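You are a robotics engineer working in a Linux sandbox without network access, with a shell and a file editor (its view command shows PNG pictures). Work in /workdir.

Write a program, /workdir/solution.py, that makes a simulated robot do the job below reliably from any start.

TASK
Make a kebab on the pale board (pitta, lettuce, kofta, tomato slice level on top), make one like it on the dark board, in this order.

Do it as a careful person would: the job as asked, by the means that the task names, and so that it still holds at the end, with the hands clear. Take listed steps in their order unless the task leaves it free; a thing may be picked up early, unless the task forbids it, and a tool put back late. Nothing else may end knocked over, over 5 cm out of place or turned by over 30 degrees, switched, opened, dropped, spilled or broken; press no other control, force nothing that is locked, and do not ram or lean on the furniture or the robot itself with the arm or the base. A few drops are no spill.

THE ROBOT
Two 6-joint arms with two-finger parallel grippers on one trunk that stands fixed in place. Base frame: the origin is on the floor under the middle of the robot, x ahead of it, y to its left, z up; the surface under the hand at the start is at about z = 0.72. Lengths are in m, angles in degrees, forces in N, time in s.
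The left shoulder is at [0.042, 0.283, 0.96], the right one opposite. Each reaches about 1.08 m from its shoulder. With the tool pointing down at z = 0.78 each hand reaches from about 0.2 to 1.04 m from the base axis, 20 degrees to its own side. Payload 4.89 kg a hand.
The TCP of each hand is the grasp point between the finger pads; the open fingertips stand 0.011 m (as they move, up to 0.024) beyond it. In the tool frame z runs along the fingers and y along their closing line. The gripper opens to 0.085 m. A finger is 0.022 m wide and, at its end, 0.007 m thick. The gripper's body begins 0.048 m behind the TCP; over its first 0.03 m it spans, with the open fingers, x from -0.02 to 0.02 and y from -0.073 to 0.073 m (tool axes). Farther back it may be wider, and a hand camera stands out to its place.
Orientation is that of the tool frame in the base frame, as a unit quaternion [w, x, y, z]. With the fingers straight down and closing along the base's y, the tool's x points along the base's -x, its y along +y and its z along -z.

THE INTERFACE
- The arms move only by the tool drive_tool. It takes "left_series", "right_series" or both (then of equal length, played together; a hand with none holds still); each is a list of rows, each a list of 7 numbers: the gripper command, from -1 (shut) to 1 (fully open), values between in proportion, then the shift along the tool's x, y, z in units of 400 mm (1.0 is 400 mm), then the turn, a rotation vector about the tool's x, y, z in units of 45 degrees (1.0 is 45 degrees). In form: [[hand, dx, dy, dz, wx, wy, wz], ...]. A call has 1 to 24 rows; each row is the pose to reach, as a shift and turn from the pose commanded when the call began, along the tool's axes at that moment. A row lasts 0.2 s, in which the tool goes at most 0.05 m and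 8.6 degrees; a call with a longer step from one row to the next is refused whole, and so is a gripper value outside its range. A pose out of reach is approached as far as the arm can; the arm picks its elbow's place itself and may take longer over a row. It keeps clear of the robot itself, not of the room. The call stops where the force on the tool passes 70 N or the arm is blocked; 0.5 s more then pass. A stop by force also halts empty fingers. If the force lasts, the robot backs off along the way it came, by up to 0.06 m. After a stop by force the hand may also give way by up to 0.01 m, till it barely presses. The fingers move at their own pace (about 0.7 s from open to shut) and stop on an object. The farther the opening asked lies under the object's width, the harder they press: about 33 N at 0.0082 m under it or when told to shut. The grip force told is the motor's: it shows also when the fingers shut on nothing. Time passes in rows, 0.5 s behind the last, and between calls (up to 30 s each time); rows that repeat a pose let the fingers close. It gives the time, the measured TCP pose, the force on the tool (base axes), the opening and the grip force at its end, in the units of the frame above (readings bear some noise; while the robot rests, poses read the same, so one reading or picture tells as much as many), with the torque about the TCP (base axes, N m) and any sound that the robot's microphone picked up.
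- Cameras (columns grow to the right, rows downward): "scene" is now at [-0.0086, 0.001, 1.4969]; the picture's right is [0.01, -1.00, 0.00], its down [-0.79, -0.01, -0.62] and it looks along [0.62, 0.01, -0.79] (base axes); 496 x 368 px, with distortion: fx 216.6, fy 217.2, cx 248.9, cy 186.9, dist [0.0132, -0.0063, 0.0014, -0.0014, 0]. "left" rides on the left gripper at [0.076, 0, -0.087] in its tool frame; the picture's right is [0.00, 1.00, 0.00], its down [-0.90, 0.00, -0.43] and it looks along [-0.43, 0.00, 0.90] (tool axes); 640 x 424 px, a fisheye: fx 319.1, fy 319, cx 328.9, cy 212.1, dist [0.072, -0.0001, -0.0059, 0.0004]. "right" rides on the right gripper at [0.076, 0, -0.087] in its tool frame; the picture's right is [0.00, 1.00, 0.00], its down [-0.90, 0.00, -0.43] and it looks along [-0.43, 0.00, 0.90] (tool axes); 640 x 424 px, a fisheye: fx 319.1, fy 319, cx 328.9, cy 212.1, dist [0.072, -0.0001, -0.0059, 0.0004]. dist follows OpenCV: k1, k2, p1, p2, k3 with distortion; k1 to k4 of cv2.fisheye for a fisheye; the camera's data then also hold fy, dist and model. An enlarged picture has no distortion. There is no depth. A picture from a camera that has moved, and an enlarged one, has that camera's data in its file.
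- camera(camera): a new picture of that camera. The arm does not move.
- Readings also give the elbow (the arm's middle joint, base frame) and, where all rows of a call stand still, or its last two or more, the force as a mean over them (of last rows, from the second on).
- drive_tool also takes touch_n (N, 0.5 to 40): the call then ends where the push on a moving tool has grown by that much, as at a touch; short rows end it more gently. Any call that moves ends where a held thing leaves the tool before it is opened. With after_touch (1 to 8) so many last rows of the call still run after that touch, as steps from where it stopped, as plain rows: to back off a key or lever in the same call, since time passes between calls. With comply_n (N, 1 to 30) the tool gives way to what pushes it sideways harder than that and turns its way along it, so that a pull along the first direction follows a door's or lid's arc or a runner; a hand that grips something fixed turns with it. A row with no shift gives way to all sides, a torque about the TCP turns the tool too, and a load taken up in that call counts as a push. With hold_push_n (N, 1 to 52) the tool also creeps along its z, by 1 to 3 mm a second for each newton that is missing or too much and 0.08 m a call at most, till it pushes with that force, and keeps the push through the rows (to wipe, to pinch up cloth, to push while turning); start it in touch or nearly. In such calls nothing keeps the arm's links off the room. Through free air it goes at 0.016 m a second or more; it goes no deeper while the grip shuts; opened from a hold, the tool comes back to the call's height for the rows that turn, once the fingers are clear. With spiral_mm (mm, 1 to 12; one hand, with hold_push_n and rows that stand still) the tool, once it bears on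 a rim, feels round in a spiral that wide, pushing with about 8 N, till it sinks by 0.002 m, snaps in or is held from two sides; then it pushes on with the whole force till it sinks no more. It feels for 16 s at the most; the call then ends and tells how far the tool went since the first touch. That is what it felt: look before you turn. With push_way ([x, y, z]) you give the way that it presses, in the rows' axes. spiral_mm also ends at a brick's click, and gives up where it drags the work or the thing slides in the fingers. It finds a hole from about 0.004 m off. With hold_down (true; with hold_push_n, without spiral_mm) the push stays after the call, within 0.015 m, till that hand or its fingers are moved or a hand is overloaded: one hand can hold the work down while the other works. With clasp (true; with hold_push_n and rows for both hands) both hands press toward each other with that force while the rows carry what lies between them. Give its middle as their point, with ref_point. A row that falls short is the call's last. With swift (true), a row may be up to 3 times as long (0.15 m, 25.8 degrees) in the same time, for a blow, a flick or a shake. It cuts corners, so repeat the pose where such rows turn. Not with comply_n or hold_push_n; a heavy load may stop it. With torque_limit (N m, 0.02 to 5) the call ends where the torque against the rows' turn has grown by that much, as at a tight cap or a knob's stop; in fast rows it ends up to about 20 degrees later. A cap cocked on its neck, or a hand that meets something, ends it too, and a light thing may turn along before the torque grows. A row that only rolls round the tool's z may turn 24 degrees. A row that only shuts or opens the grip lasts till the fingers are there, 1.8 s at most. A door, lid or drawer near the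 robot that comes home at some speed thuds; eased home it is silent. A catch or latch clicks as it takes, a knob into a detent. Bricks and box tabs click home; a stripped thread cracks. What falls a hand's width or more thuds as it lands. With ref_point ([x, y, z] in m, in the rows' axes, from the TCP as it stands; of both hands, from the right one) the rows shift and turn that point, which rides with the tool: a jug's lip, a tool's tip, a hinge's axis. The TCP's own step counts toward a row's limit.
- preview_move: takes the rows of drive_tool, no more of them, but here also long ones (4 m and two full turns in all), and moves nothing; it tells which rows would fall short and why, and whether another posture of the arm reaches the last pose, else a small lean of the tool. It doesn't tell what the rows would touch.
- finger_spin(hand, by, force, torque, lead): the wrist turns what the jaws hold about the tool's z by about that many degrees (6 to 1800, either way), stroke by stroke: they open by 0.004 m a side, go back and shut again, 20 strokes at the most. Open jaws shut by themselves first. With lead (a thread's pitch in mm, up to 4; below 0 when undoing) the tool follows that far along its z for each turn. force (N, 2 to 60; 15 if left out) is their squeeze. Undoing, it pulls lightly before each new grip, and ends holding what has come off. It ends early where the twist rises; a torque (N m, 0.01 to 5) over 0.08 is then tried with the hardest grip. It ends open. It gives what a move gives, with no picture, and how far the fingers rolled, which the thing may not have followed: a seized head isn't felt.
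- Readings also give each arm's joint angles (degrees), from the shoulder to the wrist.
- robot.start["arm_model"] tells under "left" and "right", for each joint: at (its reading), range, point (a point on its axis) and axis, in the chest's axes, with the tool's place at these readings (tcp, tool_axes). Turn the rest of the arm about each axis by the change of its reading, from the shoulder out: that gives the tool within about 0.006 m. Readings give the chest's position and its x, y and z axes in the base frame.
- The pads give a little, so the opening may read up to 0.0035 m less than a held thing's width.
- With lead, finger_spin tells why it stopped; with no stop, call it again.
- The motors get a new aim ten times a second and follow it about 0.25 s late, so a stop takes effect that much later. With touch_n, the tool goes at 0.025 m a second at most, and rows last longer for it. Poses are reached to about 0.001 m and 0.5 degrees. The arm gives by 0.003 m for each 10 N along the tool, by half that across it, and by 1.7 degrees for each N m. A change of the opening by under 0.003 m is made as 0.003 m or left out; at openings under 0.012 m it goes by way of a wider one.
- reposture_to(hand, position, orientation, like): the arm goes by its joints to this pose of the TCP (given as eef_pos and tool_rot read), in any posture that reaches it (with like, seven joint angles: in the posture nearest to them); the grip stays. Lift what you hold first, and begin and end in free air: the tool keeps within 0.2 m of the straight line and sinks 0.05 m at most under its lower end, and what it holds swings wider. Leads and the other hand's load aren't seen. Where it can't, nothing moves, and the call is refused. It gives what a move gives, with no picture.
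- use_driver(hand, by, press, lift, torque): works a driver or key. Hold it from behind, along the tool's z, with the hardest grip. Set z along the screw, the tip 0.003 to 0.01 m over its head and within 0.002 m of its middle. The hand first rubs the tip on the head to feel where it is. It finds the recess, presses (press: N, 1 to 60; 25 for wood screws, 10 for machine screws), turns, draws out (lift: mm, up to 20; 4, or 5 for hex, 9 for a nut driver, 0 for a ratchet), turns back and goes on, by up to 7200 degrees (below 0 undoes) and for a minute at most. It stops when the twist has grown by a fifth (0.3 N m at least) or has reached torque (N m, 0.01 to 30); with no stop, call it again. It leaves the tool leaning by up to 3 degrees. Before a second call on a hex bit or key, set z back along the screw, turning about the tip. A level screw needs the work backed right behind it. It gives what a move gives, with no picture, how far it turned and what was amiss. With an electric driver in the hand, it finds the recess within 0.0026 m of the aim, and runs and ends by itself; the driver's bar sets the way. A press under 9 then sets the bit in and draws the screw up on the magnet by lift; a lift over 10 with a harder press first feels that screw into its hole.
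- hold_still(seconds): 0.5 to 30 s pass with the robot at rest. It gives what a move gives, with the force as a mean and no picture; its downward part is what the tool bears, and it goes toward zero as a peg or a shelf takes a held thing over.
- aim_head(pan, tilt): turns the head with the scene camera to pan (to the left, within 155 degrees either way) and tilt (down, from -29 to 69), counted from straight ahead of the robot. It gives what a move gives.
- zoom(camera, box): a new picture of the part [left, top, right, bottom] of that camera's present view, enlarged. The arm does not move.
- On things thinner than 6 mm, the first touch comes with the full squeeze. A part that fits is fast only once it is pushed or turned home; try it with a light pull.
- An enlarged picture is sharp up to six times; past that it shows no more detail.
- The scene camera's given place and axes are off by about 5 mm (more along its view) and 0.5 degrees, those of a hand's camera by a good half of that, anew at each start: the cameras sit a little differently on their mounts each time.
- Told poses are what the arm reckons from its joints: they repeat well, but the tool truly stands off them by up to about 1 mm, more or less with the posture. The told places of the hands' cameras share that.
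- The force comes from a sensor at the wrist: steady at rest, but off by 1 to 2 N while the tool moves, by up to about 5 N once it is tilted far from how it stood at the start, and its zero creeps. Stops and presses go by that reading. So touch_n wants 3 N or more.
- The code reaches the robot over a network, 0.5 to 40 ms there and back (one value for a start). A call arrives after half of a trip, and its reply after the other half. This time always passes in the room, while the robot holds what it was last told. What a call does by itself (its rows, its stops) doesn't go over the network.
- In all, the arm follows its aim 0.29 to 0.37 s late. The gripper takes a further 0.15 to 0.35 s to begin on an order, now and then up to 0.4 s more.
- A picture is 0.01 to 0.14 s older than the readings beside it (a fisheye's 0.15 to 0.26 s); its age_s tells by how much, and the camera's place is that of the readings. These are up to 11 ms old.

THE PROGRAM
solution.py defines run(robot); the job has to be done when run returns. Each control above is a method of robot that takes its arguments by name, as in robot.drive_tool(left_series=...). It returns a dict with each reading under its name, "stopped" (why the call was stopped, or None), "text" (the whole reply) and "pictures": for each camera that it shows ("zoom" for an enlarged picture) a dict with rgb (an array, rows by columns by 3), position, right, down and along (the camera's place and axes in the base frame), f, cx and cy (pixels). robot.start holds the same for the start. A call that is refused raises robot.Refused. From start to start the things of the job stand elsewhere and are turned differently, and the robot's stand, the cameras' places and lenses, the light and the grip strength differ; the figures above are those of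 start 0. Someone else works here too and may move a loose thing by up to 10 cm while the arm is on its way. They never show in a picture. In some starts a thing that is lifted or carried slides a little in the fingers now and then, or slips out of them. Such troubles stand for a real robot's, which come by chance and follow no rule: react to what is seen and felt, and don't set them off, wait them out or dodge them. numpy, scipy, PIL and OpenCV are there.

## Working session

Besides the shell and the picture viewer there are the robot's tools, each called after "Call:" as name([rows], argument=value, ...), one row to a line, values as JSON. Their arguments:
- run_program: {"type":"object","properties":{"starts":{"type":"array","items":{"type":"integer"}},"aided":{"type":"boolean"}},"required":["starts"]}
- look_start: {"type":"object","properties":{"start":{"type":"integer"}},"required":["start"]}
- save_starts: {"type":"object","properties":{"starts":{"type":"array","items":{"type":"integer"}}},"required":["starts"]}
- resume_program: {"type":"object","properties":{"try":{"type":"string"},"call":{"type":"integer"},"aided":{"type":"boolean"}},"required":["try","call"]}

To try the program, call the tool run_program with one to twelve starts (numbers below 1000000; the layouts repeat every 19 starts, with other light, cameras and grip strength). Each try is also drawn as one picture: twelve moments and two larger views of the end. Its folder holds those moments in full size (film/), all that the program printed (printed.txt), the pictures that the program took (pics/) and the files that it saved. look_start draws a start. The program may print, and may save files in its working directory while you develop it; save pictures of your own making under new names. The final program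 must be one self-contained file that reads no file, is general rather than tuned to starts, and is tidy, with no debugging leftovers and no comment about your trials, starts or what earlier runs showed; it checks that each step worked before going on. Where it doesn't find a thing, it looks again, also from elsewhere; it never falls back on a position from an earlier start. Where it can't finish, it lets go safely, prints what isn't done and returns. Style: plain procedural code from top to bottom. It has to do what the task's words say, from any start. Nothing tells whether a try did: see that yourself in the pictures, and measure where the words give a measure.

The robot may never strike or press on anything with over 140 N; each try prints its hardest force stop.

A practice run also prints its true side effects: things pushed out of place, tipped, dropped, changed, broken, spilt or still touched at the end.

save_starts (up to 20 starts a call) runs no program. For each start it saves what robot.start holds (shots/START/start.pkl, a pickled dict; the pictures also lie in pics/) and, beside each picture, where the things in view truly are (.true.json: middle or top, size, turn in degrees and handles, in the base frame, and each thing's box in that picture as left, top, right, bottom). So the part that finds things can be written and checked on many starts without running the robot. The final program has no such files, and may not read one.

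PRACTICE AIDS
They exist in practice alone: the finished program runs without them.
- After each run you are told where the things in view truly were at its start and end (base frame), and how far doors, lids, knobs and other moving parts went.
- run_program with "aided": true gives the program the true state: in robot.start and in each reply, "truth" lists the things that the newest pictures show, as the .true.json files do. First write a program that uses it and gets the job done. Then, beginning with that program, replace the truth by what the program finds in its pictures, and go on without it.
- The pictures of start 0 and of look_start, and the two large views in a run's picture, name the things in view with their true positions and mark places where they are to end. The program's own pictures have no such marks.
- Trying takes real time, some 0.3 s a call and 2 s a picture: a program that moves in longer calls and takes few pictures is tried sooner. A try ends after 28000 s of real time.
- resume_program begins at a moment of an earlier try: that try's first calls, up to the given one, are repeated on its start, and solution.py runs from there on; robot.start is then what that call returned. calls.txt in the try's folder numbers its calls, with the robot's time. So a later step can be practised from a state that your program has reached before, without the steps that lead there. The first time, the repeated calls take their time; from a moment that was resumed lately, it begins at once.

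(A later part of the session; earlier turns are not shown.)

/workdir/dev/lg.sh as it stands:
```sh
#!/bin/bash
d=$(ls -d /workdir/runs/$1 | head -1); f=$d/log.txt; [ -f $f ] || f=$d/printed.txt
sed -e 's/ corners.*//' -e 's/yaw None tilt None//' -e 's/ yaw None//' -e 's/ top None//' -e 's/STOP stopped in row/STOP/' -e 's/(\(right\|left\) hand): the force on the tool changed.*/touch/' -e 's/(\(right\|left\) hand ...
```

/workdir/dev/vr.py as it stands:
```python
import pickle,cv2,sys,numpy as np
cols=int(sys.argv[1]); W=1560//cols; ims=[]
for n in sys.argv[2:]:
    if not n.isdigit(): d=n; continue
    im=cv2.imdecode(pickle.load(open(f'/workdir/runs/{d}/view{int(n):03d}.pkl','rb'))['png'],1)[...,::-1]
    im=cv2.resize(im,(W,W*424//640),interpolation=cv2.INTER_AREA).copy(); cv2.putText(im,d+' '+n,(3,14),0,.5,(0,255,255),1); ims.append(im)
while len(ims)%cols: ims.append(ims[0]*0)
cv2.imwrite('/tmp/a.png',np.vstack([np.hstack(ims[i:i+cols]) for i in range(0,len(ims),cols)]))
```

View /tmp/a.png

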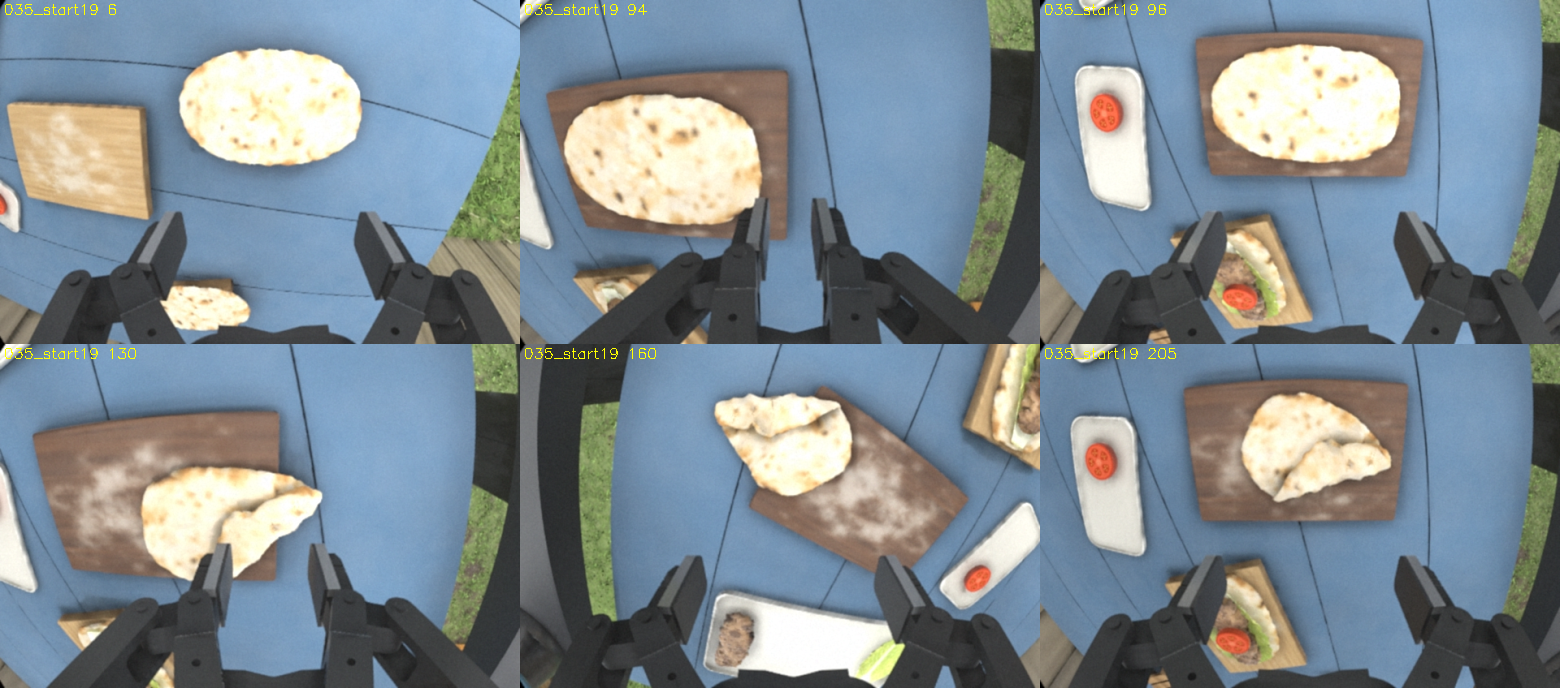

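```bash
cd /workdir/dev; ./lg.sh 035_start20 | awk '/#84 /{f=1} /#107 /{f=0} f'; ./lg.sh 035_start22 | awk '/#5 /{f=1} /#40 /{f=0} f' | grep -v "TRUTH t=None"; python vr.py 3 035_start20 87 104 106 035_start22 6 25 37
```

```text
 #84 t=133.5 l x10 p [0.8112, 0.3848, 0.8991] w 0.0851 gf 0.1 
 spot: pitta [0.7759 0.3688] yaw 100 z 0.7480 fit 0.66 | err [-1.1 -2.2] tz 0.751
 inspect: pitta [0.7759 0.3688] yaw 100 z 0.7480 fit 0.66 | err [-1.1 -2.2] tz 0.751
 #86 t=135.7 l x3 p [0.7856, 0.488, 0.8324] w 0.0851 gf 0.0 
 measure_rim: ((0.087), (0.751))
 find_overhang: {rim: array([0.7608, 0.4545]), z: (0.751), azimuth: (280.0), slant: 0, radius: (0.087), lean: (-60.0)}
 #89 t=138.5 l x9 p [0.7572, 0.4731, 0.8068] w 0.0464 gf 0.1 
 #90 t=143.0 l x15 p [0.7614, 0.4484, 0.766] w 0.0464 gf 0.0 
 #91 t=144.4 l x1 p [0.7603, 0.4551, 0.7683] w 0.0285 gf 0.0 
 #92 t=145.8 l x1 p [0.7594, 0.4591, 0.764] w 0.0144 gf 0.1 
 #93 t=147.3 l x1 p [0.7596, 0.4598, 0.7648] w 0.0006 gf 35.0 
 scoop_pitta: True
 #94 t=150.5 l x13 p [0.7793, 0.3499, 0.9793] w 0.0003 gf 35.3 
 TRUTH t=150.5 warm pitta [0.778, 0.359, 0.856] top 0.97
 lift_pitta: True
 #96 t=154.0 l x14 p [0.4579, -0.0108, 0.9791] w 0.0003 gf 35.3 
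 TRUTH t=154.0 warm pitta [0.452, -0.01, 0.853] top 0.969
 follow_stack: True dark board [ 0.462 -0.016] yaw -2 z 0.7200 fit 0.77 | err [ 1. -5.] tz 0.729 yaw 178.0
 TRUTH t=None warm pitta [0.457, -0.008, 0.853] top 0.969
 #99 t=155.4 l x3 p [0.5379, -0.0187, 0.9784] w 0.0003 gf 35.1 
 TRUTH t=155.4 warm pitta [0.534, -0.017, 0.853] top 0.969
 #100 t=160.2 l x21 p [0.3695, -0.0121, 0.7628] w 0.0003 gf 35.2 
 TRUTH t=160.2 warm pitta [0.458, -0.016, 0.742] top 0.756
 #101 t=161.6 l x1 p [0.3789, -0.0122, 0.7694] w 0.0221 gf 0.0 
 #102 t=163.3 l x5 p [0.3382, -0.0107, 0.7733] w 0.0221 gf 0.1 
 #103 t=165.1 l x6 p [0.3534, -0.0114, 0.8232] w 0.0221 gf 0.0 
 leave_pitta: True
 #105 t=167.4 l x5 p [0.4623, 0.0141, 0.889] w 0.0851 gf 0.0 
 spot: HEAP [ 0.4657 -0.016 ] area 0.0122
 inspect: HEAP [ 0.4657 -0.016 ] area 0.0122
 choose_pinch: [0.382 0.018] az -22
 #108 t=169.1 l x4 p [0.3969, 0.0125, 0.8064] w 0.04 gf 0.0 
 #109 t=172.3 l x20 p [0.3971, 0.0122, 0.7625] w 0.04 gf 0.2 STOP 13 touch
 #110 t=174.2 l x1 p [0.3974, 0.0126, 0.7652] w 0.0003 gf 34.1 {hold_push_n: 3} 
 TRUTH t=174.2 warm pitta [0.453, -0.013, 0.742] top 0.767
 pinch_pitta: True
 #111 t=177.2 l x13 p [0.481, -0.0228, 0.9657] w 0.0019 gf 0.0 STOP 13 LOST
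 TRUTH t=177.2 warm pitta [0.484, -0.046, 0.745] top 0.759
 lift_pitta: False
 #112 t=178.4 l x3 p [0.49, 0.0059, 0.8903] w 0.0851 gf 0.0 
 spot: HEAP [ 0.4862 -0.0442] area 0.0070
 inspect: HEAP [ 0.4862 -0.0442] area 0.0070
 choose_pinch: [ 0.4291 -0.0888] az 38
 #115 t=183.0 l x18 p [0.442, -0.0782, 0.8073] w 0.0403 gf 0.0 
 #116 t=186.2 l x20 p [0.4425, -0.0785, 0.764] w 0.0403 gf 0.0 STOP 13 touch
 #117 t=188.2 l x1 p [0.4418, -0.0789, 0.7668] w 0.0003 gf 34.7 {hold_push_n: 3} 
 TRUTH t=188.2 warm pitta [0.476, -0.055, 0.742] top 0.756
 pinch_pitta: True
 #118 t=191.5 l x13 p [0.5134, -0.0238, 0.978] w 0.0003 gf 34.7 
 TRUTH t=191.5 warm pitta [0.524, -0.008, 0.906] top 0.961
 lift_pitta: True
 #120 t=195.9 l x19 p [0.4623, -0.0162, 0.9784] w 0.0003 gf 34.9 
 TRUTH t=195.9 warm pitta [0.448, -0.024, 0.906] top 0.961
 follow_stack: True dark board [ 0.463 -0.014] yaw -2 z 0.7200 fit 0.77 | err [ 2. -3.] tz 0.729 yaw 178.0
 TRUTH t=None warm pitta [0.449, -0.02, 0.906] top 0.961
 #123 t=197.4 l x3 p [0.3901, -0.0118, 0.9773] w 0.0003 gf 34.9 
 TRUTH t=197.4 warm pitta [0.381, -0.019, 0.907] top 0.961
 #124 t=201.2 l x16 p [0.5529, -0.0165, 0.7637] w 0.0003 gf 34.5 
 TRUTH t=201.2 warm pitta [0.51, -0.025, 0.75] top 0.776
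 #125 t=202.7 l x1 p [0.5359, -0.0158, 0.7731] w 0.04 gf 0.0 
 TRUTH t=202.7 warm pitta [0.5, -0.035, 0.745] top 0.759
 #126 t=204.3 l x5 p [0.5754, -0.0173, 0.776] w 0.04 gf 0.0 
 TRUTH t=204.3 warm pitta [0.529, -0.032, 0.745] top 0.762
 #127 t=206.3 l x6 p [0.5613, -0.0172, 0.8272] w 0.04 gf 0.1 
 TRUTH t=206.3 warm pitta [0.556, -0.037, 0.765] top 0.815
 leave_pitta: True
 #129 t=208.0 l x5 p [0.4651, 0.0166, 0.8878] w 0.0851 gf 0.1 
 TRUTH t=208.0 warm pitta [0.505, -0.007, 0.818] top 0.887
 spot: HEAP [0.541 0.0336] area 0.0059
 #131 t=212.8 l x19 p [0.5605, 0.0108, 0.8896] w 0.0851 gf 0.1 
 TRUTH t=212.8 warm pitta [0.518, -0.104, 0.734] top 0.75
 spot: None
 #133 t=214.2 l x3 p [0.5606, 0.0104, 0.9897] w 0.0851 gf 0.1 
 spot: HEAP [ 0.5115 -0.1022] area 0.0032
 #135 t=216.2 l x6 p [0.513, -0.1322, 0.8892] w 0.0851 gf 0.1 
 spot: HEAP [ 0.5105 -0.1024] area 0.0037
 inspect: HEAP [ 0.5105 -0.1024] area 0.0037
 choose_pinch: [ 0.5575 -0.0942] az -170
 #138 t=217.9 l x4 p [0.5413, -0.0963, 0.8057] w 0.0403 gf 0.0 
 #139 t=221.2 l x20 p [0.5418, -0.0965, 0.7603] w 0.0403 gf 0.0 STOP 13 touch
 #140 t=223.2 l x1 p [0.5416, -0.0969, 0.7608] w 0.0013 gf 36.1 {hold_push_n: 3} 
 pinch_pitta: True
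 #141 t=226.4 l x13 p [0.4519, -0.1109, 0.9788] w 0.0013 gf 35.4 
 TRUTH t=226.4 warm pitta [0.444, -0.109, 0.905] top 0.973
 lift_pitta: True
 #143 t=231.5 l x22 p [0.4619, -0.0165, 0.978] w 0.0013 gf 35.8 
 TRUTH t=231.5 warm pitta [0.468, -0.021, 0.904] top 0.972
 #144 t=232.5 l x2 p [0.4623, -0.0119, 0.9787] w 0.0013 gf 36.3 
 TRUTH t=232.5 warm pitta [0.469, -0.017, 0.905] top 0.973
 follow_stack: True dark board [ 0.464 -0.014] yaw -2 z 0.7200 fit 0.77 | err [ 2. -4.] tz 0.729 yaw 178.0
 #147 t=233.9 l x3 p [0.5374, -0.0158, 0.9784] w 0.0013 gf 35.6 
 TRUTH t=233.9 warm pitta [0.549, -0.02, 0.905] top 0.973
 #148 t=237.9 l x16 p [0.3749, -0.0097, 0.7624] w 0.0013 gf 35.8 
 TRUTH t=237.9 warm pitta [0.417, -0.01, 0.747] top 0.761
 #149 t=239.4 l x1 p [0.3911, -0.0104, 0.773] w 0.04 gf 0.1 
 TRUTH t=239.4 warm pitta [0.422, -0.008, 0.747] top 0.761
 #150 t=241.0 l x5 p [0.3518, -0.0086, 0.7776] w 0.04 gf 0.0 
 #151 t=242.8 l x6 p [0.3662, -0.0091, 0.8277] w 0.04 gf 0.0 
 leave_pitta: True
 #153 t=244.6 l x5 p [0.4647, 0.0169, 0.8883] w 0.0851 gf 0.1 
 spot: HEAP [ 0.4264 -0.0238] area 0.0030
 #155 t=246.2 l x3 p [0.4374, 0.0053, 0.8901] w 0.0851 gf 0.1 
 spot: HEAP [ 0.4265 -0.0238] area 0.0033
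 inspect: HEAP [ 0.4265 -0.0238] area 0.0033
 choose_pinch: [ 0.4704 -0.0458] az 153
 #158 t=248.6 l x4 p [0.4548, -0.0372, 0.807] w 0.04 gf 0.1 
 #159 t=251.7 l x20 p [0.4549, -0.0374, 0.7645] w 0.04 gf 0.3 STOP 13 touch
 #160 t=253.9 l x1 p [0.4545, -0.037, 0.7665] w 0.0003 gf 35.1 {hold_push_n: 3} 
 TRUTH t=253.9 warm pitta [0.426, -0.012, 0.746] top 0.76
 pinch_pitta: True
 #161 t=257.2 l x13 p [0.3754, 0.0037, 0.9784] w 0.0003 gf 34.6 
 TRUTH t=257.2 warm pitta [0.373, 0.018, 0.91] top 0.967
 lift_pitta: True
 #163 t=258.8 l x4 p [0.4656, -0.0131, 0.9778] w 0.0003 gf 34.4 
 TRUTH t=258.8 warm pitta [0.455, -0.004, 0.909] top 0.965
 follow_stack: True dark board [ 0.465 -0.014] yaw -2 z 0.7200 fit 0.77 | err [ 3. -4.] tz 0.729 yaw 178.0
 #166 t=260.5 l x3 p [0.3923, -0.011, 0.9779] w 0.0003 gf 34.6 
 TRUTH t=260.5 warm pitta [0.379, 0.0, 0.91] top 0.966
 #167 t=264.4 l x16 p [0.5551, -0.0176, 0.7635] w 0.0003 gf 35.8 
 TRUTH t=264.4 warm pitta [0.515, -0.006, 0.744] top 0.758
 #168 t=265.8 l x1 p [0.5378, -0.0169, 0.773] w 0.04 gf 0.2 
 TRUTH t=265.8 warm pitta [0.511, -0.006, 0.747] top 0.768
 #169 t=267.4 l x5 p [0.5783, -0.0183, 0.7766] w 0.04 gf 0.0 
 #170 t=269.2 l x6 p [0.564, -0.018, 0.8279] w 0.04 gf 0.0 
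 leave_pitta: True
 #172 t=271.0 l x5 p [0.4669, 0.0164, 0.8878] w 0.0851 gf 0.1 
 spot: HEAP [ 0.5195 -0.0084] area 0.0045
 #174 t=272.3 l x2 p [0.5286, 0.0202, 0.8899] w 0.0851 gf 0.1 
 spot: HEAP [ 0.5182 -0.0104] area 0.0044
 inspect: HEAP [ 0.5182 -0.0104] area 0.0044
 choose_pinch: [ 0.5675 -0.0224] az 166
 #177 t=274.7 l x4 p [0.5521, -0.0185, 0.8061] w 0.0403 gf 0.0 
 #178 t=277.7 l x20 p [0.5519, -0.0189, 0.7648] w 0.0406 gf 0.6 STOP 13 touch
 #179 t=280.2 l x1 p [0.5514, -0.0189, 0.7674] w 0.0013 gf 35.7 {hold_push_n: 3} 
 TRUTH t=280.2 warm pitta [0.525, -0.009, 0.745] top 0.761
 pinch_pitta: True
 #180 t=283.4 l x13 p [0.464, 0.0034, 0.979] w 0.0013 gf 36.1 
 TRUTH t=283.4 warm pitta [0.453, 0.009, 0.914] top 0.967
 lift_pitta: True
 #182 t=284.5 l x2 p [0.4653, -0.0131, 0.9789] w 0.0013 gf 35.5 
 TRUTH t=284.5 warm pitta [0.451, -0.011, 0.914] top 0.967
 follow_stack: True dark board [ 0.464 -0.014] yaw -2 z 0.7200 fit 0.77 | err [ 2. -4.] tz 0.729 yaw 178.0
 #185 t=286.0 l x3 p [0.3909, -0.0101, 0.9789] w 0.0013 gf 35.9 
 TRUTH t=286.0 warm pitta [0.376, -0.008, 0.914] top 0.967
 #186 t=289.8 l x16 p [0.5537, -0.0169, 0.7621] w 0.0013 gf 35.5 
 TRUTH t=289.8 warm pitta [0.507, -0.01, 0.746] top 0.76
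 #187 t=291.2 l x1 p [0.537, -0.0166, 0.773] w 0.04 gf 0.0 
 TRUTH t=291.2 warm pitta [0.511, 0.022, 0.745] top 0.76
 #188 t=292.9 l x5 p [0.5766, -0.0179, 0.7772] w 0.04 gf 0.0 
 #189 t=294.7 l x6 p [0.5622, -0.0169, 0.8275] w 0.04 gf 0.0 
 leave_pitta: True
 #191 t=296.5 l x5 p [0.4657, 0.0164, 0.8882] w 0.0851 gf 0.1 
 spot: HEAP [0.5105 0.0194] area 0.0041
 #193 t=299.3 l x9 p [0.5374, 0.0336, 0.8899] w 0.0851 gf 0.0 
 spot: HEAP [0.5107 0.0179] area 0.0041
 inspect: HEAP [0.5107 0.0179] area 0.0041
 choose_pinch: [0.5145 0.0574] az -95
 #196 t=301.5 l x6 p [0.5125, 0.0406, 0.8067] w 0.0397 gf 0.0 
 #197 t=304.5 l x20 p [0.5133, 0.0404, 0.767] w 0.04 gf 0.1 STOP 12 touch
 #198 t=306.5 l x1 p [0.5133, 0.0405, 0.7689] w 0.0 gf 32.1 {hold_push_n: 3} 
 TRUTH t=306.5 warm pitta [0.516, 0.022, 0.743] top 0.755
 pinch_pitta: True
 #199 t=307.6 l x13 p [0.5117, 0.033, 0.8173] w 0.0019 gf 0.0 STOP 3 LOST
 lift_pitta: False
 #200 t=309.6 l x7 p [0.5372, 0.0496, 0.8907] w 0.0851 gf 0.0 
 spot: HEAP [0.5161 0.0159] area 0.0041
 inspect: HEAP [0.5161 0.0159] area 0.0041
 choose_pinch: [0.4758 0.021 ] az -7
 #203 t=312.1 l x8 p [0.4924, 0.0188, 0.8074] w 0.0403 gf 0.1 
 #204 t=315.3 l x20 p [0.4935, 0.0184, 0.7644] w 0.0403 gf 0.7 STOP 13 touch
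 #205 t=317.3 l x1 p [0.493, 0.0184, 0.7649] w 0.0016 gf 36.4 {hold_push_n: 3} 
 pinch_pitta: True
 #206 t=320.5 l x13 p [0.5831, 0.0081, 0.9777] w 0.0016 gf 36.8 
 TRUTH t=320.5 warm pitta [0.59, 0.015, 0.919] top 0.965
 lift_pitta: True
 #208 t=322.0 l x4 p [0.4647, -0.013, 0.9781] w 0.0016 gf 36.3 
 TRUTH t=322.0 warm pitta [0.473, -0.005, 0.919] top 0.966
 follow_stack: True dark board [ 0.462 -0.013] yaw -2 z 0.7200 fit 0.77 | err [ 0. -3.] tz 0.729 yaw 178.0
 TRUTH t=None warm pitta [0.468, -0.006, 0.919] top 0.966
 #211 t=323.5 l x3 p [0.5372, -0.0148, 0.9773] w 0.0016 gf 35.8 
 TRUTH t=323.5 warm pitta [0.541, -0.007, 0.918] top 0.965
 #212 t=327.3 l x16 p [0.3726, -0.009, 0.7624] w 0.0016 gf 35.3 
 TRUTH t=327.3 warm pitta [0.406, -0.001, 0.747] top 0.762
 #213 t=328.8 l x1 p [0.3892, -0.01, 0.7735] w 0.04 gf 0.1 
 TRUTH t=328.8 warm pitta [0.416, 0.002, 0.747] top 0.763
 #214 t=330.4 l x5 p [0.349, -0.0086, 0.7777] w 0.04 gf 0.0 
 #215 t=332.2 l x6 p [0.3634, -0.0094, 0.8278] w 0.04 gf 0.1 
 leave_pitta: True
 #217 t=334.5 l x5 p [0.4636, 0.0177, 0.8883] w 0.0851 gf 0.1 
 spot: HEAP [ 0.4139 -0.0029] area 0.0036
 #219 t=337.0 l x8 p [0.4392, 0.0143, 0.8903] w 0.0851 gf 0.2 
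 spot: HEAP [ 0.4142 -0.0025] area 0.0034
 inspect: HEAP [ 0.4142 -0.0025] area 0.0034
 choose_pinch: [0.4119 0.0411] az -87
 #222 t=339.1 l x6 p [0.4125, 0.0243, 0.8066] w 0.0403 gf 0.0 
 #223 t=342.1 l x20 p [0.4127, 0.0245, 0.7665] w 0.0406 gf 0.0 STOP 12 touch
 TRUTH t=342.1 warm pitta [0.413, 0.002, 0.743] top 0.752
 #224 t=347.8 l x1 p [0.4129, 0.0238, 0.7701] w 0.0 gf 8.5 {hold_push_n: 3} 
 TRUTH t=347.8 warm pitta [0.413, 0.007, 0.743] top 0.753
 pinch_pitta: True
 #225 t=348.7 l x13 p [0.4118, 0.0162, 0.8175] w 0.0016 gf 0.1 STOP 3 LOST
 lift_pitta: False
 #226 t=351.0 l x5 p [0.4374, 0.0324, 0.8911] w 0.0848 gf 0.1 
 spot: HEAP [0.4121 0.0008] area 0.0040
 inspect: HEAP [0.4121 0.0008] area 0.0040
 choose_pinch: [ 0.3738 -0.0118] az 18
 #229 t=354.9 l x15 p [0.3902, -0.0071, 0.8072] w 0.04 gf 0.1 
 #230 t=358.0 l x20 p [0.3907, -0.007, 0.7652] w 0.04 gf 0.1 STOP 13 touch
 #231 t=359.9 l x1 p [0.39, -0.0071, 0.7671] w 0.0003 gf 11.9 {hold_push_n: 3} 
 pinch_pitta: True
 #232 t=363.1 l x13 p [0.4747, 0.0217, 0.9789] w 0.0003 gf 12.6 
 TRUTH t=363.1 warm pitta [0.472, 0.031, 0.897] top 0.972
 lift_pitta: True
 #234 t=368.2 l x22 p [0.4619, -0.0118, 0.9779] w 0.0003 gf 12.3 
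 TRUTH t=368.2 warm pitta [0.46, -0.024, 0.895] top 0.965
 follow_stack: True dark board [ 0.464 -0.014] yaw -2 z 0.7200 fit 0.77 | err [ 2. -4.] tz 0.729 yaw 178.0
 #237 t=369.6 l x3 p [0.3896, -0.0105, 0.9781] w 0.0 gf 11.6 
 TRUTH t=369.6 warm pitta [0.395, -0.023, 0.902] top 0.966
 #238 t=373.5 l x16 p [0.554, -0.0164, 0.7637] w 0.0 gf 12.0 
 TRUTH t=373.5 warm pitta [0.525, -0.037, 0.744] top 0.757
 #239 t=374.9 l x1 p [0.5361, -0.0161, 0.7736] w 0.0397 gf 0.1 
 TRUTH t=374.9 warm pitta [0.521, -0.043, 0.745] top 0.761
 #240 t=376.5 l x5 p [0.576, -0.0172, 0.7769] w 0.04 gf 0.1 
 TRUTH t=376.5 warm pitta [0.529, -0.047, 0.745] top 0.761
 #241 t=378.4 l x6 p [0.5619, -0.0171, 0.8274] w 0.04 gf 0.0 
 leave_pitta: True
 #243 t=380.1 l x5 p [0.4647, 0.0167, 0.8874] w 0.0848 gf 0.0 
 spot: HEAP [ 0.5266 -0.0445] area 0.0037
 #245 t=381.5 l x2 p [0.5337, -0.0147, 0.8905] w 0.0848 gf 0.1 
 spot: HEAP [ 0.5279 -0.0464] area 0.0034
 inspect: HEAP [ 0.5279 -0.0464] area 0.0034
 choose_pinch: [ 0.4906 -0.0205] az -35
 #248 t=383.9 l x4 p [0.5044, -0.0297, 0.8069] w 0.0397 gf 0.0 
 #249 t=387.0 l x20 p [0.5051, -0.0304, 0.7647] w 0.04 gf 0.8 STOP 13 touch
 #250 t=389.2 l x1 p [0.5052, -0.0293, 0.7672] w 0.0 gf 33.9 {hold_push_n: 3} 
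 pinch_pitta: True
 #251 t=392.5 l x13 p [0.5792, -0.0818, 0.9777] w 0.0 gf 33.6 
 TRUTH t=392.5 warm pitta [0.582, -0.076, 0.884] top 0.956
 lift_pitta: True
 #253 t=394.1 l x5 p [0.4633, -0.015, 0.9785] w 0.0 gf 33.6 
 TRUTH t=394.1 warm pitta [0.469, -0.01, 0.883] top 0.956
 follow_stack: True dark board [ 0.462 -0.013] yaw -2 z 0.7200 fit 0.77 | err [ 0. -3.] tz 0.729 yaw 178.0
 TRUTH t=None warm pitta [0.462, -0.008, 0.883] top 0.956
 #256 t=395.6 l x3 p [0.5358, -0.017, 0.9784] w 0.0 gf 33.6 
 TRUTH t=395.6 warm pitta [0.537, -0.007, 0.883] top 0.956
 #257 t=399.4 l x16 p [0.372, -0.0105, 0.7628] w 0.0 gf 33.4 
 #258 t=400.9 l x1 p [0.3884, -0.0104, 0.7738] w 0.04 gf 0.1 
 #259 t=402.5 l x5 p [0.3491, -0.0097, 0.7771] w 0.04 gf 0.1 
 TRUTH t=402.5 warm pitta [0.406, -0.015, 0.746] top 0.76
 #260 t=404.3 l x6 p [0.3632, -0.0108, 0.8275] w 0.04 gf 0.1 
 leave_pitta: True
 #262 t=406.6 l x5 p [0.4624, 0.0165, 0.8888] w 0.0851 gf 0.0 
 spot: HEAP [ 0.4028 -0.0148] area 0.0038
 #264 t=411.2 l x18 p [0.4233, -0.0377, 0.8904] w 0.0851 gf 0.0 
 spot: HEAP [ 0.4059 -0.0141] area 0.0033
 inspect: HEAP [ 0.4059 -0.0141] area 0.0033
 choose_pinch: [ 0.3788 -0.0568] az 58
 #267 t=413.6 l x4 p [0.3875, -0.0431, 0.8063] w 0.04 gf 0.1 
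 #268 t=416.7 l x20 p [0.3882, -0.0433, 0.7644] w 0.04 gf 0.0 STOP 13 touch
 #269 t=418.8 l x1 p [0.3879, -0.0435, 0.7669] w 0.0013 gf 35.8 {hold_push_n: 3} 
 TRUTH t=418.8 warm pitta [0.4, -0.022, 0.744] top 0.758
 pinch_pitta: True
 #270 t=422.0 l x13 p [0.436, 0.0347, 0.9768] w 0.0006 gf 35.6 
 TRUTH t=422.0 warm pitta [0.442, 0.034, 0.911] top 0.963
 lift_pitta: True
 #272 t=426.1 l x17 p [0.4621, -0.0111, 0.9764] w 0.0006 gf 35.2 
 TRUTH t=426.1 warm pitta [0.456, -0.014, 0.899] top 0.963
 follow_stack: True dark board [ 0.464 -0.014] yaw -2 z 0.7200 fit 0.77 | err [ 2. -4.] tz 0.729 yaw 178.0
 #275 t=427.5 l x3 p [0.3903, -0.0121, 0.9798] w 0.0006 gf 35.1 
 TRUTH t=427.5 warm pitta [0.38, -0.015, 0.903] top 0.966
 #276 t=431.3 l x16 p [0.5542, -0.0166, 0.7642] w 0.0006 gf 34.8 
 TRUTH t=431.3 warm pitta [0.508, -0.014, 0.745] top 0.76
 #277 t=432.8 l x1 p [0.5366, -0.0164, 0.7734] w 0.04 gf 0.1 
 TRUTH t=432.8 warm pitta [0.487, -0.012, 0.749] top 0.773
 #278 t=434.4 l x5 p [0.5765, -0.0177, 0.7775] w 0.04 gf 0.1 
 TRUTH t=434.4 warm pitta [0.514, -0.014, 0.751] top 0.778
 #279 t=436.2 l x6 p [0.562, -0.0166, 0.8289] w 0.04 gf 0.1 
 leave_pitta: True
 #281 t=438.0 l x5 p [0.465, 0.0162, 0.8893] w 0.0851 gf 0.1 
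 spot: HEAP [ 0.527 -0.0074] area 0.0044
 #283 t=439.3 l x2 p [0.5296, 0.0223, 0.8915] w 0.0851 gf 0.0 
 spot: HEAP [ 0.5289 -0.0096] area 0.0044
 inspect: HEAP [ 0.5289 -0.0096] area 0.0044
 add_layer: False
 #285 t=442.8 l x13 p [0.4468, 0.5591, 1.0119] w 0.0851 gf 0.0 
Not done: the kebab on the dark board lacks its pitta and all that comes after it.
real 1798268150.6167977 1609.1445372104645 robot 442.8
 #5 t=11.6 l x12 p [0.7725, 0.1806, 0.8994] w 0.0851 gf 0.2 
 spot: pitta [0.745 0.1923] yaw 59 z 0.7480 fit 0.70 | err [-1. 0.3] tz 0.751
 inspect: pitta [0.745 0.1923] yaw 59 z 0.7480 fit 0.70 | err [-1. 0.3] tz 0.751
 #7 t=14.0 l x3 p [0.8295, 0.2751, 0.8308] w 0.0851 gf 0.0 
 measure_rim: ((0.087), (0.751))
 find_overhang: {rim: array([0.7898, 0.2668]), z: (0.751), azimuth: (239.0), slant: 0, radius: (0.087), lean: (-60.0)}
 #10 t=16.6 l x9 p [0.8002, 0.2827, 0.8057] w 0.0464 gf 0.0 
 #11 t=20.1 l x14 p [0.7869, 0.2616, 0.7648] w 0.0464 gf 0.1 
 #12 t=21.7 l x1 p [0.7899, 0.2668, 0.7674] w 0.0283 gf 0.1 
 #13 t=23.2 l x1 p [0.7923, 0.2704, 0.7635] w 0.0144 gf 0.1 
 #14 t=28.9 l x1 p [0.7922, 0.2704, 0.7636] w 0.0021 gf 5.1 
 scoop_pitta: True
 #15 t=32.3 l x13 p [0.7351, 0.1752, 0.9792] w 0.0015 gf 4.8 
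 TRUTH t=32.3 warm pitta [0.736, 0.176, 0.852] top 0.971
 lift_pitta: True
 #17 t=34.5 l x8 p [0.4937, 0.038, 0.9793] w 0.0015 gf 4.0 
 TRUTH t=34.5 warm pitta [0.493, 0.041, 0.849] top 0.971
 follow_stack: True pale board [0.494 0.032] yaw 82 z 0.7200 fit 0.69 | err [-4. -2.] tz 0.729 yaw -98.0
 #20 t=36.0 l x3 p [0.4831, -0.0443, 0.979] w 0.0015 gf 4.6 
 TRUTH t=36.0 warm pitta [0.484, -0.04, 0.848] top 0.97
 #21 t=40.8 l x21 p [0.5072, 0.1219, 0.763] w 0.0021 gf 5.4 
 TRUTH t=40.8 warm pitta [0.494, 0.031, 0.743] top 0.756
 #22 t=42.4 l x1 p [0.5051, 0.114, 0.7691] w 0.022 gf 0.1 
 #23 t=44.1 l x5 p [0.5107, 0.1533, 0.7728] w 0.022 gf 0.0 
 #24 t=45.9 l x6 p [0.5098, 0.1385, 0.824] w 0.022 gf 0.0 
 leave_pitta: False
 #26 t=47.5 l x1 p [0.509, 0.1383, 0.8238] w 0.0 gf 25.7 
 #27 t=50.4 l x11 p [0.4969, 0.049, 0.9787] w 0.0 gf 25.3 
 lift_pitta: True
 #29 t=51.3 l x1 p [0.4938, 0.0317, 0.979] w 0.0 gf 25.8 
 follow_stack: True pale board [0.497 0.032] yaw 82 z 0.7200 fit 0.69 | err [-1. -2.] tz 0.729 yaw -98.0
 #32 t=52.7 l x3 p [0.4865, -0.0435, 0.9787] w 0.0 gf 25.5 
 #33 t=57.5 l x21 p [0.51, 0.1226, 0.7626] w 0.0 gf 26.4 
 #34 t=59.1 l x1 p [0.5087, 0.1137, 0.7694] w 0.022 gf 0.0 
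 #35 t=60.8 l x5 p [0.5142, 0.1533, 0.773] w 0.022 gf 0.0 
 #36 t=62.6 l x6 p [0.5118, 0.1381, 0.8236] w 0.022 gf 0.1 
 leave_pitta: False
 #38 t=64.2 l x1 p [0.5118, 0.1381, 0.8236] w 0.0 gf 25.5 
 #39 t=67.1 l x11 p [0.4995, 0.0496, 0.9787] w 0.0 gf 26.0 
 lift_pitta: True
 #41 t=68.0 l x1 p [0.4976, 0.032, 0.9792] w 0.0 gf 26.3 
 follow_stack: True pale board [0.497 0.032] yaw 82 z 0.7200 fit 0.69 | err [-1. -2.] tz 0.729 yaw -98.0
 #44 t=69.3 l x3 p [0.4868, -0.0442, 0.9786] w 0.0 gf 25.5 
 #45 t=74.2 l x21 p [0.5098, 0.1224, 0.7626] w 0.0 gf 25.7 
 #46 t=75.8 l x1 p [0.5087, 0.1137, 0.7693] w 0.0217 gf 0.1 
 #47 t=77.4 l x5 p [0.5143, 0.1538, 0.7726] w 0.022 gf 0.1 
 #48 t=79.3 l x6 p [0.5123, 0.1386, 0.8231] w 0.022 gf 0.1 
 leave_pitta: False
 #50 t=80.7 l x1 p [0.5122, 0.1384, 0.8231] w 0.0 gf 25.4 
 #51 t=84.2 l x16 p [0.5127, 0.1385, 0.7623] w 0.0 gf 21.8 STOP 15 touch
 #52 t=85.5 l x1 p [0.5127, 0.1385, 0.7623] w 0.0249 gf 0.1 
 #53 t=86.6 l x2 p [0.5126, 0.1387, 0.8117] w 0.0249 gf 0.0 
 #54 t=89.0 l x5 p [0.5391, 0.123, 0.8984] w 0.0851 gf 0.1 
 spot: pitta [0.5497 0.2156] yaw 80 z 0.7480 fit 0.72 | err [-0.3 0.6] tz 0.744
 #56 t=90.4 l x3 p [0.579, 0.2109, 0.8976] w 0.0851 gf 0.0 
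 spot: pitta [0.5509 0.2186] yaw 83 z 0.7480 fit 0.71 | err [0.9 3.6] tz 0.744
 inspect: pitta [0.5509 0.2186] yaw 83 z 0.7480 fit 0.71 | err [0.9 3.6] tz 0.744
 #58 t=92.1 l x4 p [0.5938, 0.3297, 0.8291] w 0.0851 gf 0.0 
 measure_rim: ((0.077), (0.748))
 find_overhang: {rim: array([0.5283, 0.2922]), z: (0.748), azimuth: (287.0), slant: 24, radius: (0.077), lean: (-60.0)}
 #61 t=94.9 l x10 p [0.5219, 0.31, 0.8018] w 0.046 gf 0.0 
 #62 t=98.6 l x15 p [0.5296, 0.2861, 0.7615] w 0.046 gf 0.0 
 #63 t=100.1 l x1 p [0.5274, 0.2918, 0.7637] w 0.0279 gf 0.1 
 #64 t=101.7 l x1 p [0.5265, 0.2965, 0.7627] w 0.0141 gf 0.1 
 #65 t=107.4 l x1 p [0.5265, 0.2965, 0.7628] w 0.0011 gf 5.6 
 scoop_pitta: True
 #66 t=110.6 l x13 p [0.5594, 0.1918, 0.9792] w 0.0011 gf 5.3 
 TRUTH t=110.6 warm pitta [0.562, 0.195, 0.852] top 0.971
 lift_pitta: True
 #68 t=112.3 l x5 p [0.4981, 0.0322, 0.9792] w 0.0011 gf 4.8 
 TRUTH t=112.3 warm pitta [0.5, 0.026, 0.852] top 0.971
 follow_stack: True pale board [0.497 0.031] yaw 82 z 0.7200 fit 0.69 | err [-1. -3.] tz 0.729 yaw -98.0
 #71 t=113.7 l x3 p [0.5163, -0.0324, 0.9794] w 0.0011 gf 5.4 
 TRUTH t=113.7 warm pitta [0.52, -0.039, 0.85] top 0.971
 #72 t=117.6 l x16 p [0.4737, 0.1088, 0.763] w 0.0015 gf 5.2 
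 TRUTH t=117.6 warm pitta [0.5, 0.035, 0.747] top 0.757
 #73 t=119.2 l x1 p [0.4764, 0.1008, 0.7698] w 0.022 gf 0.1 
 #74 t=120.8 l x5 p [0.4649, 0.1389, 0.773] w 0.022 gf 0.1 
 #75 t=122.7 l x6 p [0.4697, 0.1246, 0.8242] w 0.022 gf 0.0 
 leave_pitta: True
 #77 t=124.4 l x5 p [0.5269, 0.0267, 0.8891] w 0.0851 gf 0.0 
 spot: pitta [0.5019 0.0329] yaw 95 z 0.7380 fit 0.55 | err [ 1.9 -2.1] tz 0.747
 inspect: pitta [0.5019 0.0329] yaw 95 z 0.7380 fit 0.55 | err [ 1.9 -2.1] tz 0.747
 lies_right: True
 add_layer: True
 #79 t=128.1 l x13 p [0.4499, 0.5608, 1.0092] w 0.0851 gf 0.0 
 #80 t=131.2 r x11 p [0.7239, -0.49, 0.8345] w 0.0851 gf 0.1 
 spot: lettuce [ 0.726 -0.468] yaw 102 z 0.7240 fit 0.84 | err [-1. 0.] tz 0.732 yaw -78.0
 inspect: lettuce [ 0.726 -0.468] yaw 102 z 0.7240 fit 0.84 | err [-1. 0.] tz 0.732 yaw -78.0
 choose_grip: {cost: 1.4429, along: -0.006, turn: 0.0, width: 0.078, across: 0.0, opening: 0.085}
 #82 t=132.3 r x2 p [0.7272, -0.4738, 0.7749] w 0.0851 gf 0.1 
 spot: lettuce [ 0.727 -0.467] yaw 102 z 0.7240 fit 0.85 | err [0. 1.] tz 0.732 yaw -78.0
 #84 t=133.4 r x1 p [0.7281, -0.4729, 0.7567] w 0.0851 gf 0.0 
 #85 t=135.5 r x11 p [0.7282, -0.4728, 0.7425] w 0.0851 gf 0.4 STOP 8 touch
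 #86 t=136.3 r x1 p [0.7283, -0.473, 0.7479] w 0.0851 gf 0.1 
 #87 t=137.6 r x1 p [0.7285, -0.4727, 0.7488] w 0.0764 gf 4.8 
 pick_filling: lettuce [ 0.727 -0.467] yaw 102 z 0.7260 fit 0.85 | err [-2. 0.] tz 0.731 yaw -78.0
 #88 t=141.1 r x14 p [0.6289, 0.0146, 0.8352] w 0.0764 gf 4.2 
 TRUTH t=141.1 leaf [0.63, 0.02, 0.818] yaw -85.0 tilt 1
 follow_stack: True pitta [0.4919 0.0329] yaw 96 z 0.7380 fit 0.55 | err [-2.1 0.9] tz 0.741
 approach_stack: True
 slid: None
 #90 t=142.9 r x5 p [0.4921, 0.0268, 0.7907] w 0.076 gf 4.8 
 TRUTH t=142.9 leaf [0.493, 0.032, 0.773] yaw -84.0 tilt 1
 #91 t=144.9 r x6 p [0.4922, 0.027, 0.772] w 0.076 gf 3.3 STOP 6 touch
 TRUTH t=144.9 leaf [0.494, 0.033, 0.757] yaw -83.0 tilt 5
 #92 t=146.4 r x1 p [0.4921, 0.027, 0.7721] w 0.0851 gf 0.0 
 #93 t=147.7 r x3 p [0.4922, 0.027, 0.8015] w 0.0851 gf 0.1 
 #94 t=148.7 r x2 p [0.495, 0.003, 0.8561] w 0.0851 gf 0.1 
 spot: lettuce [0.4919 0.0299] yaw 97 z 0.7450 fit 0.76 | err [-1.1 -2.1] tz 0.758 yaw -83.0
 inspect: lettuce [0.4919 0.0299] yaw 97 z 0.7450 fit 0.76 | err [-1.1 -2.1] tz 0.758 yaw -83.0
 lies_right: True
 add_layer: True
 #96 t=151.9 r x12 p [0.5494, -0.5303, 0.8353] w 0.0851 gf 0.0 
 spot: kofta [ 0.551 -0.51 ] yaw 103 z 0.7240 fit 0.61 | err [0. 1.] tz 0.733
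 inspect: kofta [ 0.551 -0.51 ] yaw 103 z 0.7240 fit 0.61 | err [0. 1.] tz 0.733
 choose_grip: {cost: 0.4369, along: 0.0, turn: 0.0, width: 0.042, across: 0.002, opening: 0.054}
 #98 t=153.1 r x2 p [0.5494, -0.5106, 0.7848] w 0.0543 gf 0.1 
 spot: kofta [ 0.551 -0.508] yaw 102 z 0.7240 fit 0.59 | err [0. 3.] tz 0.733
 #100 t=154.1 r x1 p [0.5494, -0.5086, 0.7656] w 0.0543 gf 0.0 
 #101 t=156.7 r x11 p [0.5495, -0.5089, 0.7441] w 0.0543 gf 0.1 STOP 10 touch
 #102 t=157.5 r x1 p [0.5486, -0.5073, 0.7512] w 0.0543 gf 0.1 
 #103 t=159.0 r x1 p [0.5485, -0.5075, 0.7519] w 0.0315 gf 3.9 
 pick_filling: kofta [ 0.549 -0.5084] yaw 102 z 0.7242 fit 0.59 | err [-1. 3.6] tz 0.733
 #104 t=162.7 r x15 p [0.3723, -0.014, 0.8441] w 0.0315 gf 3.5 
 TRUTH t=162.7 lamb kofta [0.373, -0.018, 0.818] top 0.835
 follow_stack: True lettuce [0.4919 0.0299] yaw 97 z 0.7450 fit 0.76 | err [-1.1 -2.1] tz 0.758 yaw -83.0
 approach_stack: True
 slid: None
 #106 t=164.3 r x4 p [0.4942, 0.0303, 0.8011] w 0.0315 gf 3.3 
 TRUTH t=164.3 lamb kofta [0.494, 0.026, 0.775] top 0.792
 #107 t=166.2 r x6 p [0.494, 0.0302, 0.7796] w 0.0315 gf 3.9 
 TRUTH t=166.2 lamb kofta [0.494, 0.026, 0.761] top 0.771
 #108 t=167.5 r x1 p [0.4939, 0.0303, 0.7791] w 0.0532 gf 0.0 
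 #109 t=168.7 r x3 p [0.4935, 0.0301, 0.8085] w 0.0536 gf 0.1 
 #110 t=170.7 r x3 p [0.4971, 0.0004, 0.8611] w 0.0851 gf 0.1 
 spot: kofta [0.4919 0.0299] yaw 96 z 0.7495 fit 0.58 | err [-1.1 2.9] tz 0.761
 inspect: kofta [0.4919 0.0299] yaw 96 z 0.7495 fit 0.58 | err [-1.1 2.9] tz 0.761
 lies_right: True
 add_layer: True
 #112 t=173.9 r x12 p [0.7967, -0.1805, 0.8352] w 0.0851 gf 0.0 
 spot: tomato [ 0.772 -0.184] yaw 0 z 0.7240 fit 0.90 | err [ 1. -1.] tz 0.729
 inspect: tomato [ 0.772 -0.184] yaw 0 z 0.7240 fit 0.90 | err [ 1. -1.] tz 0.729
 choose_grip: {cost: -0.16, along: 0.0, turn: 0.0, width: 0.045, across: 0.0, opening: 0.061}
 #114 t=175.3 r x3 p [0.7731, -0.1844, 0.7829] w 0.0612 gf 0.1 
 spot: tomato [ 0.772 -0.184] yaw 0 z 0.7240 fit 0.87 | err [ 1. -1.] tz 0.729
 #116 t=176.2 r x1 p [0.7733, -0.1843, 0.7642] w 0.0612 gf 0.1 
 #117 t=178.8 r x11 p [0.7734, -0.1841, 0.7426] w 0.0612 gf 0.0 STOP 10 touch
 #118 t=179.7 r x1 p [0.7716, -0.1839, 0.7477] w 0.0612 gf 0.1 
 #119 t=181.0 r x1 p [0.7716, -0.1838, 0.748] w 0.0405 gf 3.9 
 pick_filling: tomato [ 0.772 -0.184] yaw 0 z 0.7241 fit 0.87 | err [ 1. -1.] tz 0.729
 #120 t=184.7 r x15 p [0.5741, 0.0078, 0.8431] w 0.0405 gf 3.7 
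 TRUTH t=184.7 tomato slice [0.574, 0.008, 0.823] top 0.828
 follow_stack: True kofta [0.4919 0.0299] yaw 96 z 0.7495 fit 0.58 | err [-1.1 2.9] tz 0.761
 approach_stack: True
 slid: None
 #122 t=186.1 r x3 p [0.4909, 0.0298, 0.8152] w 0.0405 gf 3.2 
 TRUTH t=186.1 tomato slice [0.491, 0.03, 0.795] top 0.8
 #123 t=188.0 r x6 p [0.4911, 0.0294, 0.7932] w 0.0405 gf 4.0 
 TRUTH t=188.0 tomato slice [0.491, 0.03, 0.774] top 0.779
 #124 t=189.2 r x1 p [0.4911, 0.0294, 0.7932] w 0.0564 gf 0.1 
 #125 t=190.5 r x3 p [0.4911, 0.0292, 0.8226] w 0.0564 gf 0.2 
 #126 t=192.5 r x3 p [0.4948, -0.0003, 0.879] w 0.0851 gf 0.0 
 spot: tomato [0.4909 0.0279] yaw 0 z 0.7675 fit 0.75 | err [-0.1 -2.1] tz 0.775
 inspect: tomato [0.4909 0.0279] yaw 0 z 0.7675 fit 0.75 | err [-0.1 -2.1] tz 0.775
 lies_right: True
 add_layer: True
 #128 t=195.8 r x13 p [0.4502, -0.5608, 1.0106] w 0.0851 gf 0.0 
 #129 t=198.3 l x9 p [0.5717, 0.2092, 0.8984] w 0.0851 gf 0.1 
 spot: None
 #131 t=199.7 l x3 p [0.5722, 0.2103, 0.9991] w 0.0851 gf 0.1 
 spot: None
 inspect: None
 #133 t=202.5 l x9 p [0.4497, 0.5604, 1.0093] w 0.0851 gf 0.0 
 spot: HEAP [ 0.592 -0.4207] area 0.0036
 search: HEAP [ 0.592 -0.4207] area 0.0036
 #136 t=205.5 r x10 p [0.6037, -0.4488, 0.8909] w 0.0851 gf 0.2 
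 spot: None
 #138 t=206.8 r x3 p [0.6033, -0.4489, 0.9904] w 0.0851 gf 0.0 
 spot: HEAP [ 0.6462 -0.4419] area 0.0044
 #140 t=210.7 r x15 p [0.6675, -0.4209, 0.8907] w 0.0851 gf 0.0 
 spot: HEAP [ 0.6355 -0.4489] area 0.0044
 inspect: HEAP [ 0.6355 -0.4489] area 0.0044
 choose_pinch: [ 0.6762 -0.5279] az 117
 #143 t=212.5 r x5 p [0.6687, -0.5134, 0.8074] w 0.0405 gf 0.0 
 #144 t=216.3 r x20 p [0.6688, -0.5134, 0.7508] w 0.0409 gf 0.7 STOP 16 touch
 TRUTH t=216.3 leaf [0.634, -0.488, 0.738] yaw -79.0 tilt 23
 #145 t=217.8 r x1 p [0.6686, -0.5132, 0.7522] w 0.0036 gf 0.5 {hold_push_n: 3} 
 TRUTH t=217.8 leaf [0.64, -0.492, 0.739] yaw -87.0 tilt 26
 #146 t=219.3 r x1 p [0.6685, -0.5133, 0.7512] w 0.0405 gf 0.1 
 TRUTH t=219.3 leaf [0.634, -0.48, 0.738] yaw -88.0 tilt 23
 pinch_pitta: False
 #147 t=221.4 r x7 p [0.6497, -0.4229, 0.8899] w 0.0847 gf 0.1 
 TRUTH t=221.4 leaf [0.63, -0.48, 0.732] yaw -87.0 tilt 0
 spot: None
 #149 t=222.7 r x3 p [0.649, -0.4227, 0.9901] w 0.0847 gf 0.1 
 spot: None
 inspect: None
 #151 t=225.1 r x8 p [0.4486, -0.5606, 1.0092] w 0.0847 gf 0.2 
 spot: HEAP [ 0.5992 -0.4778] area 0.0054
 search: HEAP [ 0.5992 -0.4778] area 0.0054
 #154 t=227.2 r x6 p [0.6228, -0.4596, 0.8906] w 0.0847 gf 0.0 
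 spot: None
 #156 t=228.6 r x3 p [0.622, -0.4595, 0.9902] w 0.0847 gf 0.0 
 spot: None
 inspect: None
 #158 t=230.3 r x5 p [0.4489, -0.5604, 1.0094] w 0.0847 gf 0.1 
 spot: HEAP [ 0.5974 -0.4811] area 0.0056
 search: HEAP [ 0.5974 -0.4811] area 0.0056
 #161 t=232.4 r x6 p [0.6214, -0.464, 0.8903] w 0.0847 gf 0.0 
 spot: None
 #163 t=233.7 r x3 p [0.6206, -0.464, 0.9903] w 0.0847 gf 0.0 
 spot: None
 inspect: None
 #165 t=235.4 r x5 p [0.449, -0.5602, 1.0096] w 0.0847 gf 0.1 
 spot: None
 #168 t=237.4 l x6 p [0.4188, 0.3006, 0.9812] w 0.0851 gf 0.0 
 spot: None
 #170 t=239.6 l x7 p [0.7196, 0.2999, 0.9794] w 0.0851 gf 0.1 
 spot: None
 #172 t=241.7 l x7 p [0.7184, -0.0006, 0.9806] w 0.0851 gf 0.0 
 spot: None
 #174 t=243.9 l x7 p [0.4185, 0.0005, 0.9832] w 0.0851 gf 0.1 
 spot: None
 #176 t=247.2 l x13 p [0.4492, 0.5606, 1.0089] w 0.0851 gf 0.0 
 #177 t=249.1 r x6 p [0.4175, -0.3006, 0.9797] w 0.0847 gf 0.1 
 spot: None
 #179 t=251.2 r x7 p [0.7185, -0.2998, 0.9796] w 0.0847 gf 0.1 
 spot: None
 #181 t=253.4 r x7 p [0.718, 0.0001, 0.9803] w 0.0847 gf 0.2 
 spot: None
 #183 t=255.6 r x7 p [0.4174, -0.0008, 0.9793] w 0.0847 gf 0.1 
 spot: None
 search: None
 add_layer: False
 #185 t=258.9 r x13 p [0.4482, -0.5598, 1.0137] w 0.0847 gf 0.0 
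Not done: the kebab on the dark board lacks its pitta and all that comes after it.
real 1798268152.662898 907.1028170585632 robot 258.9
```

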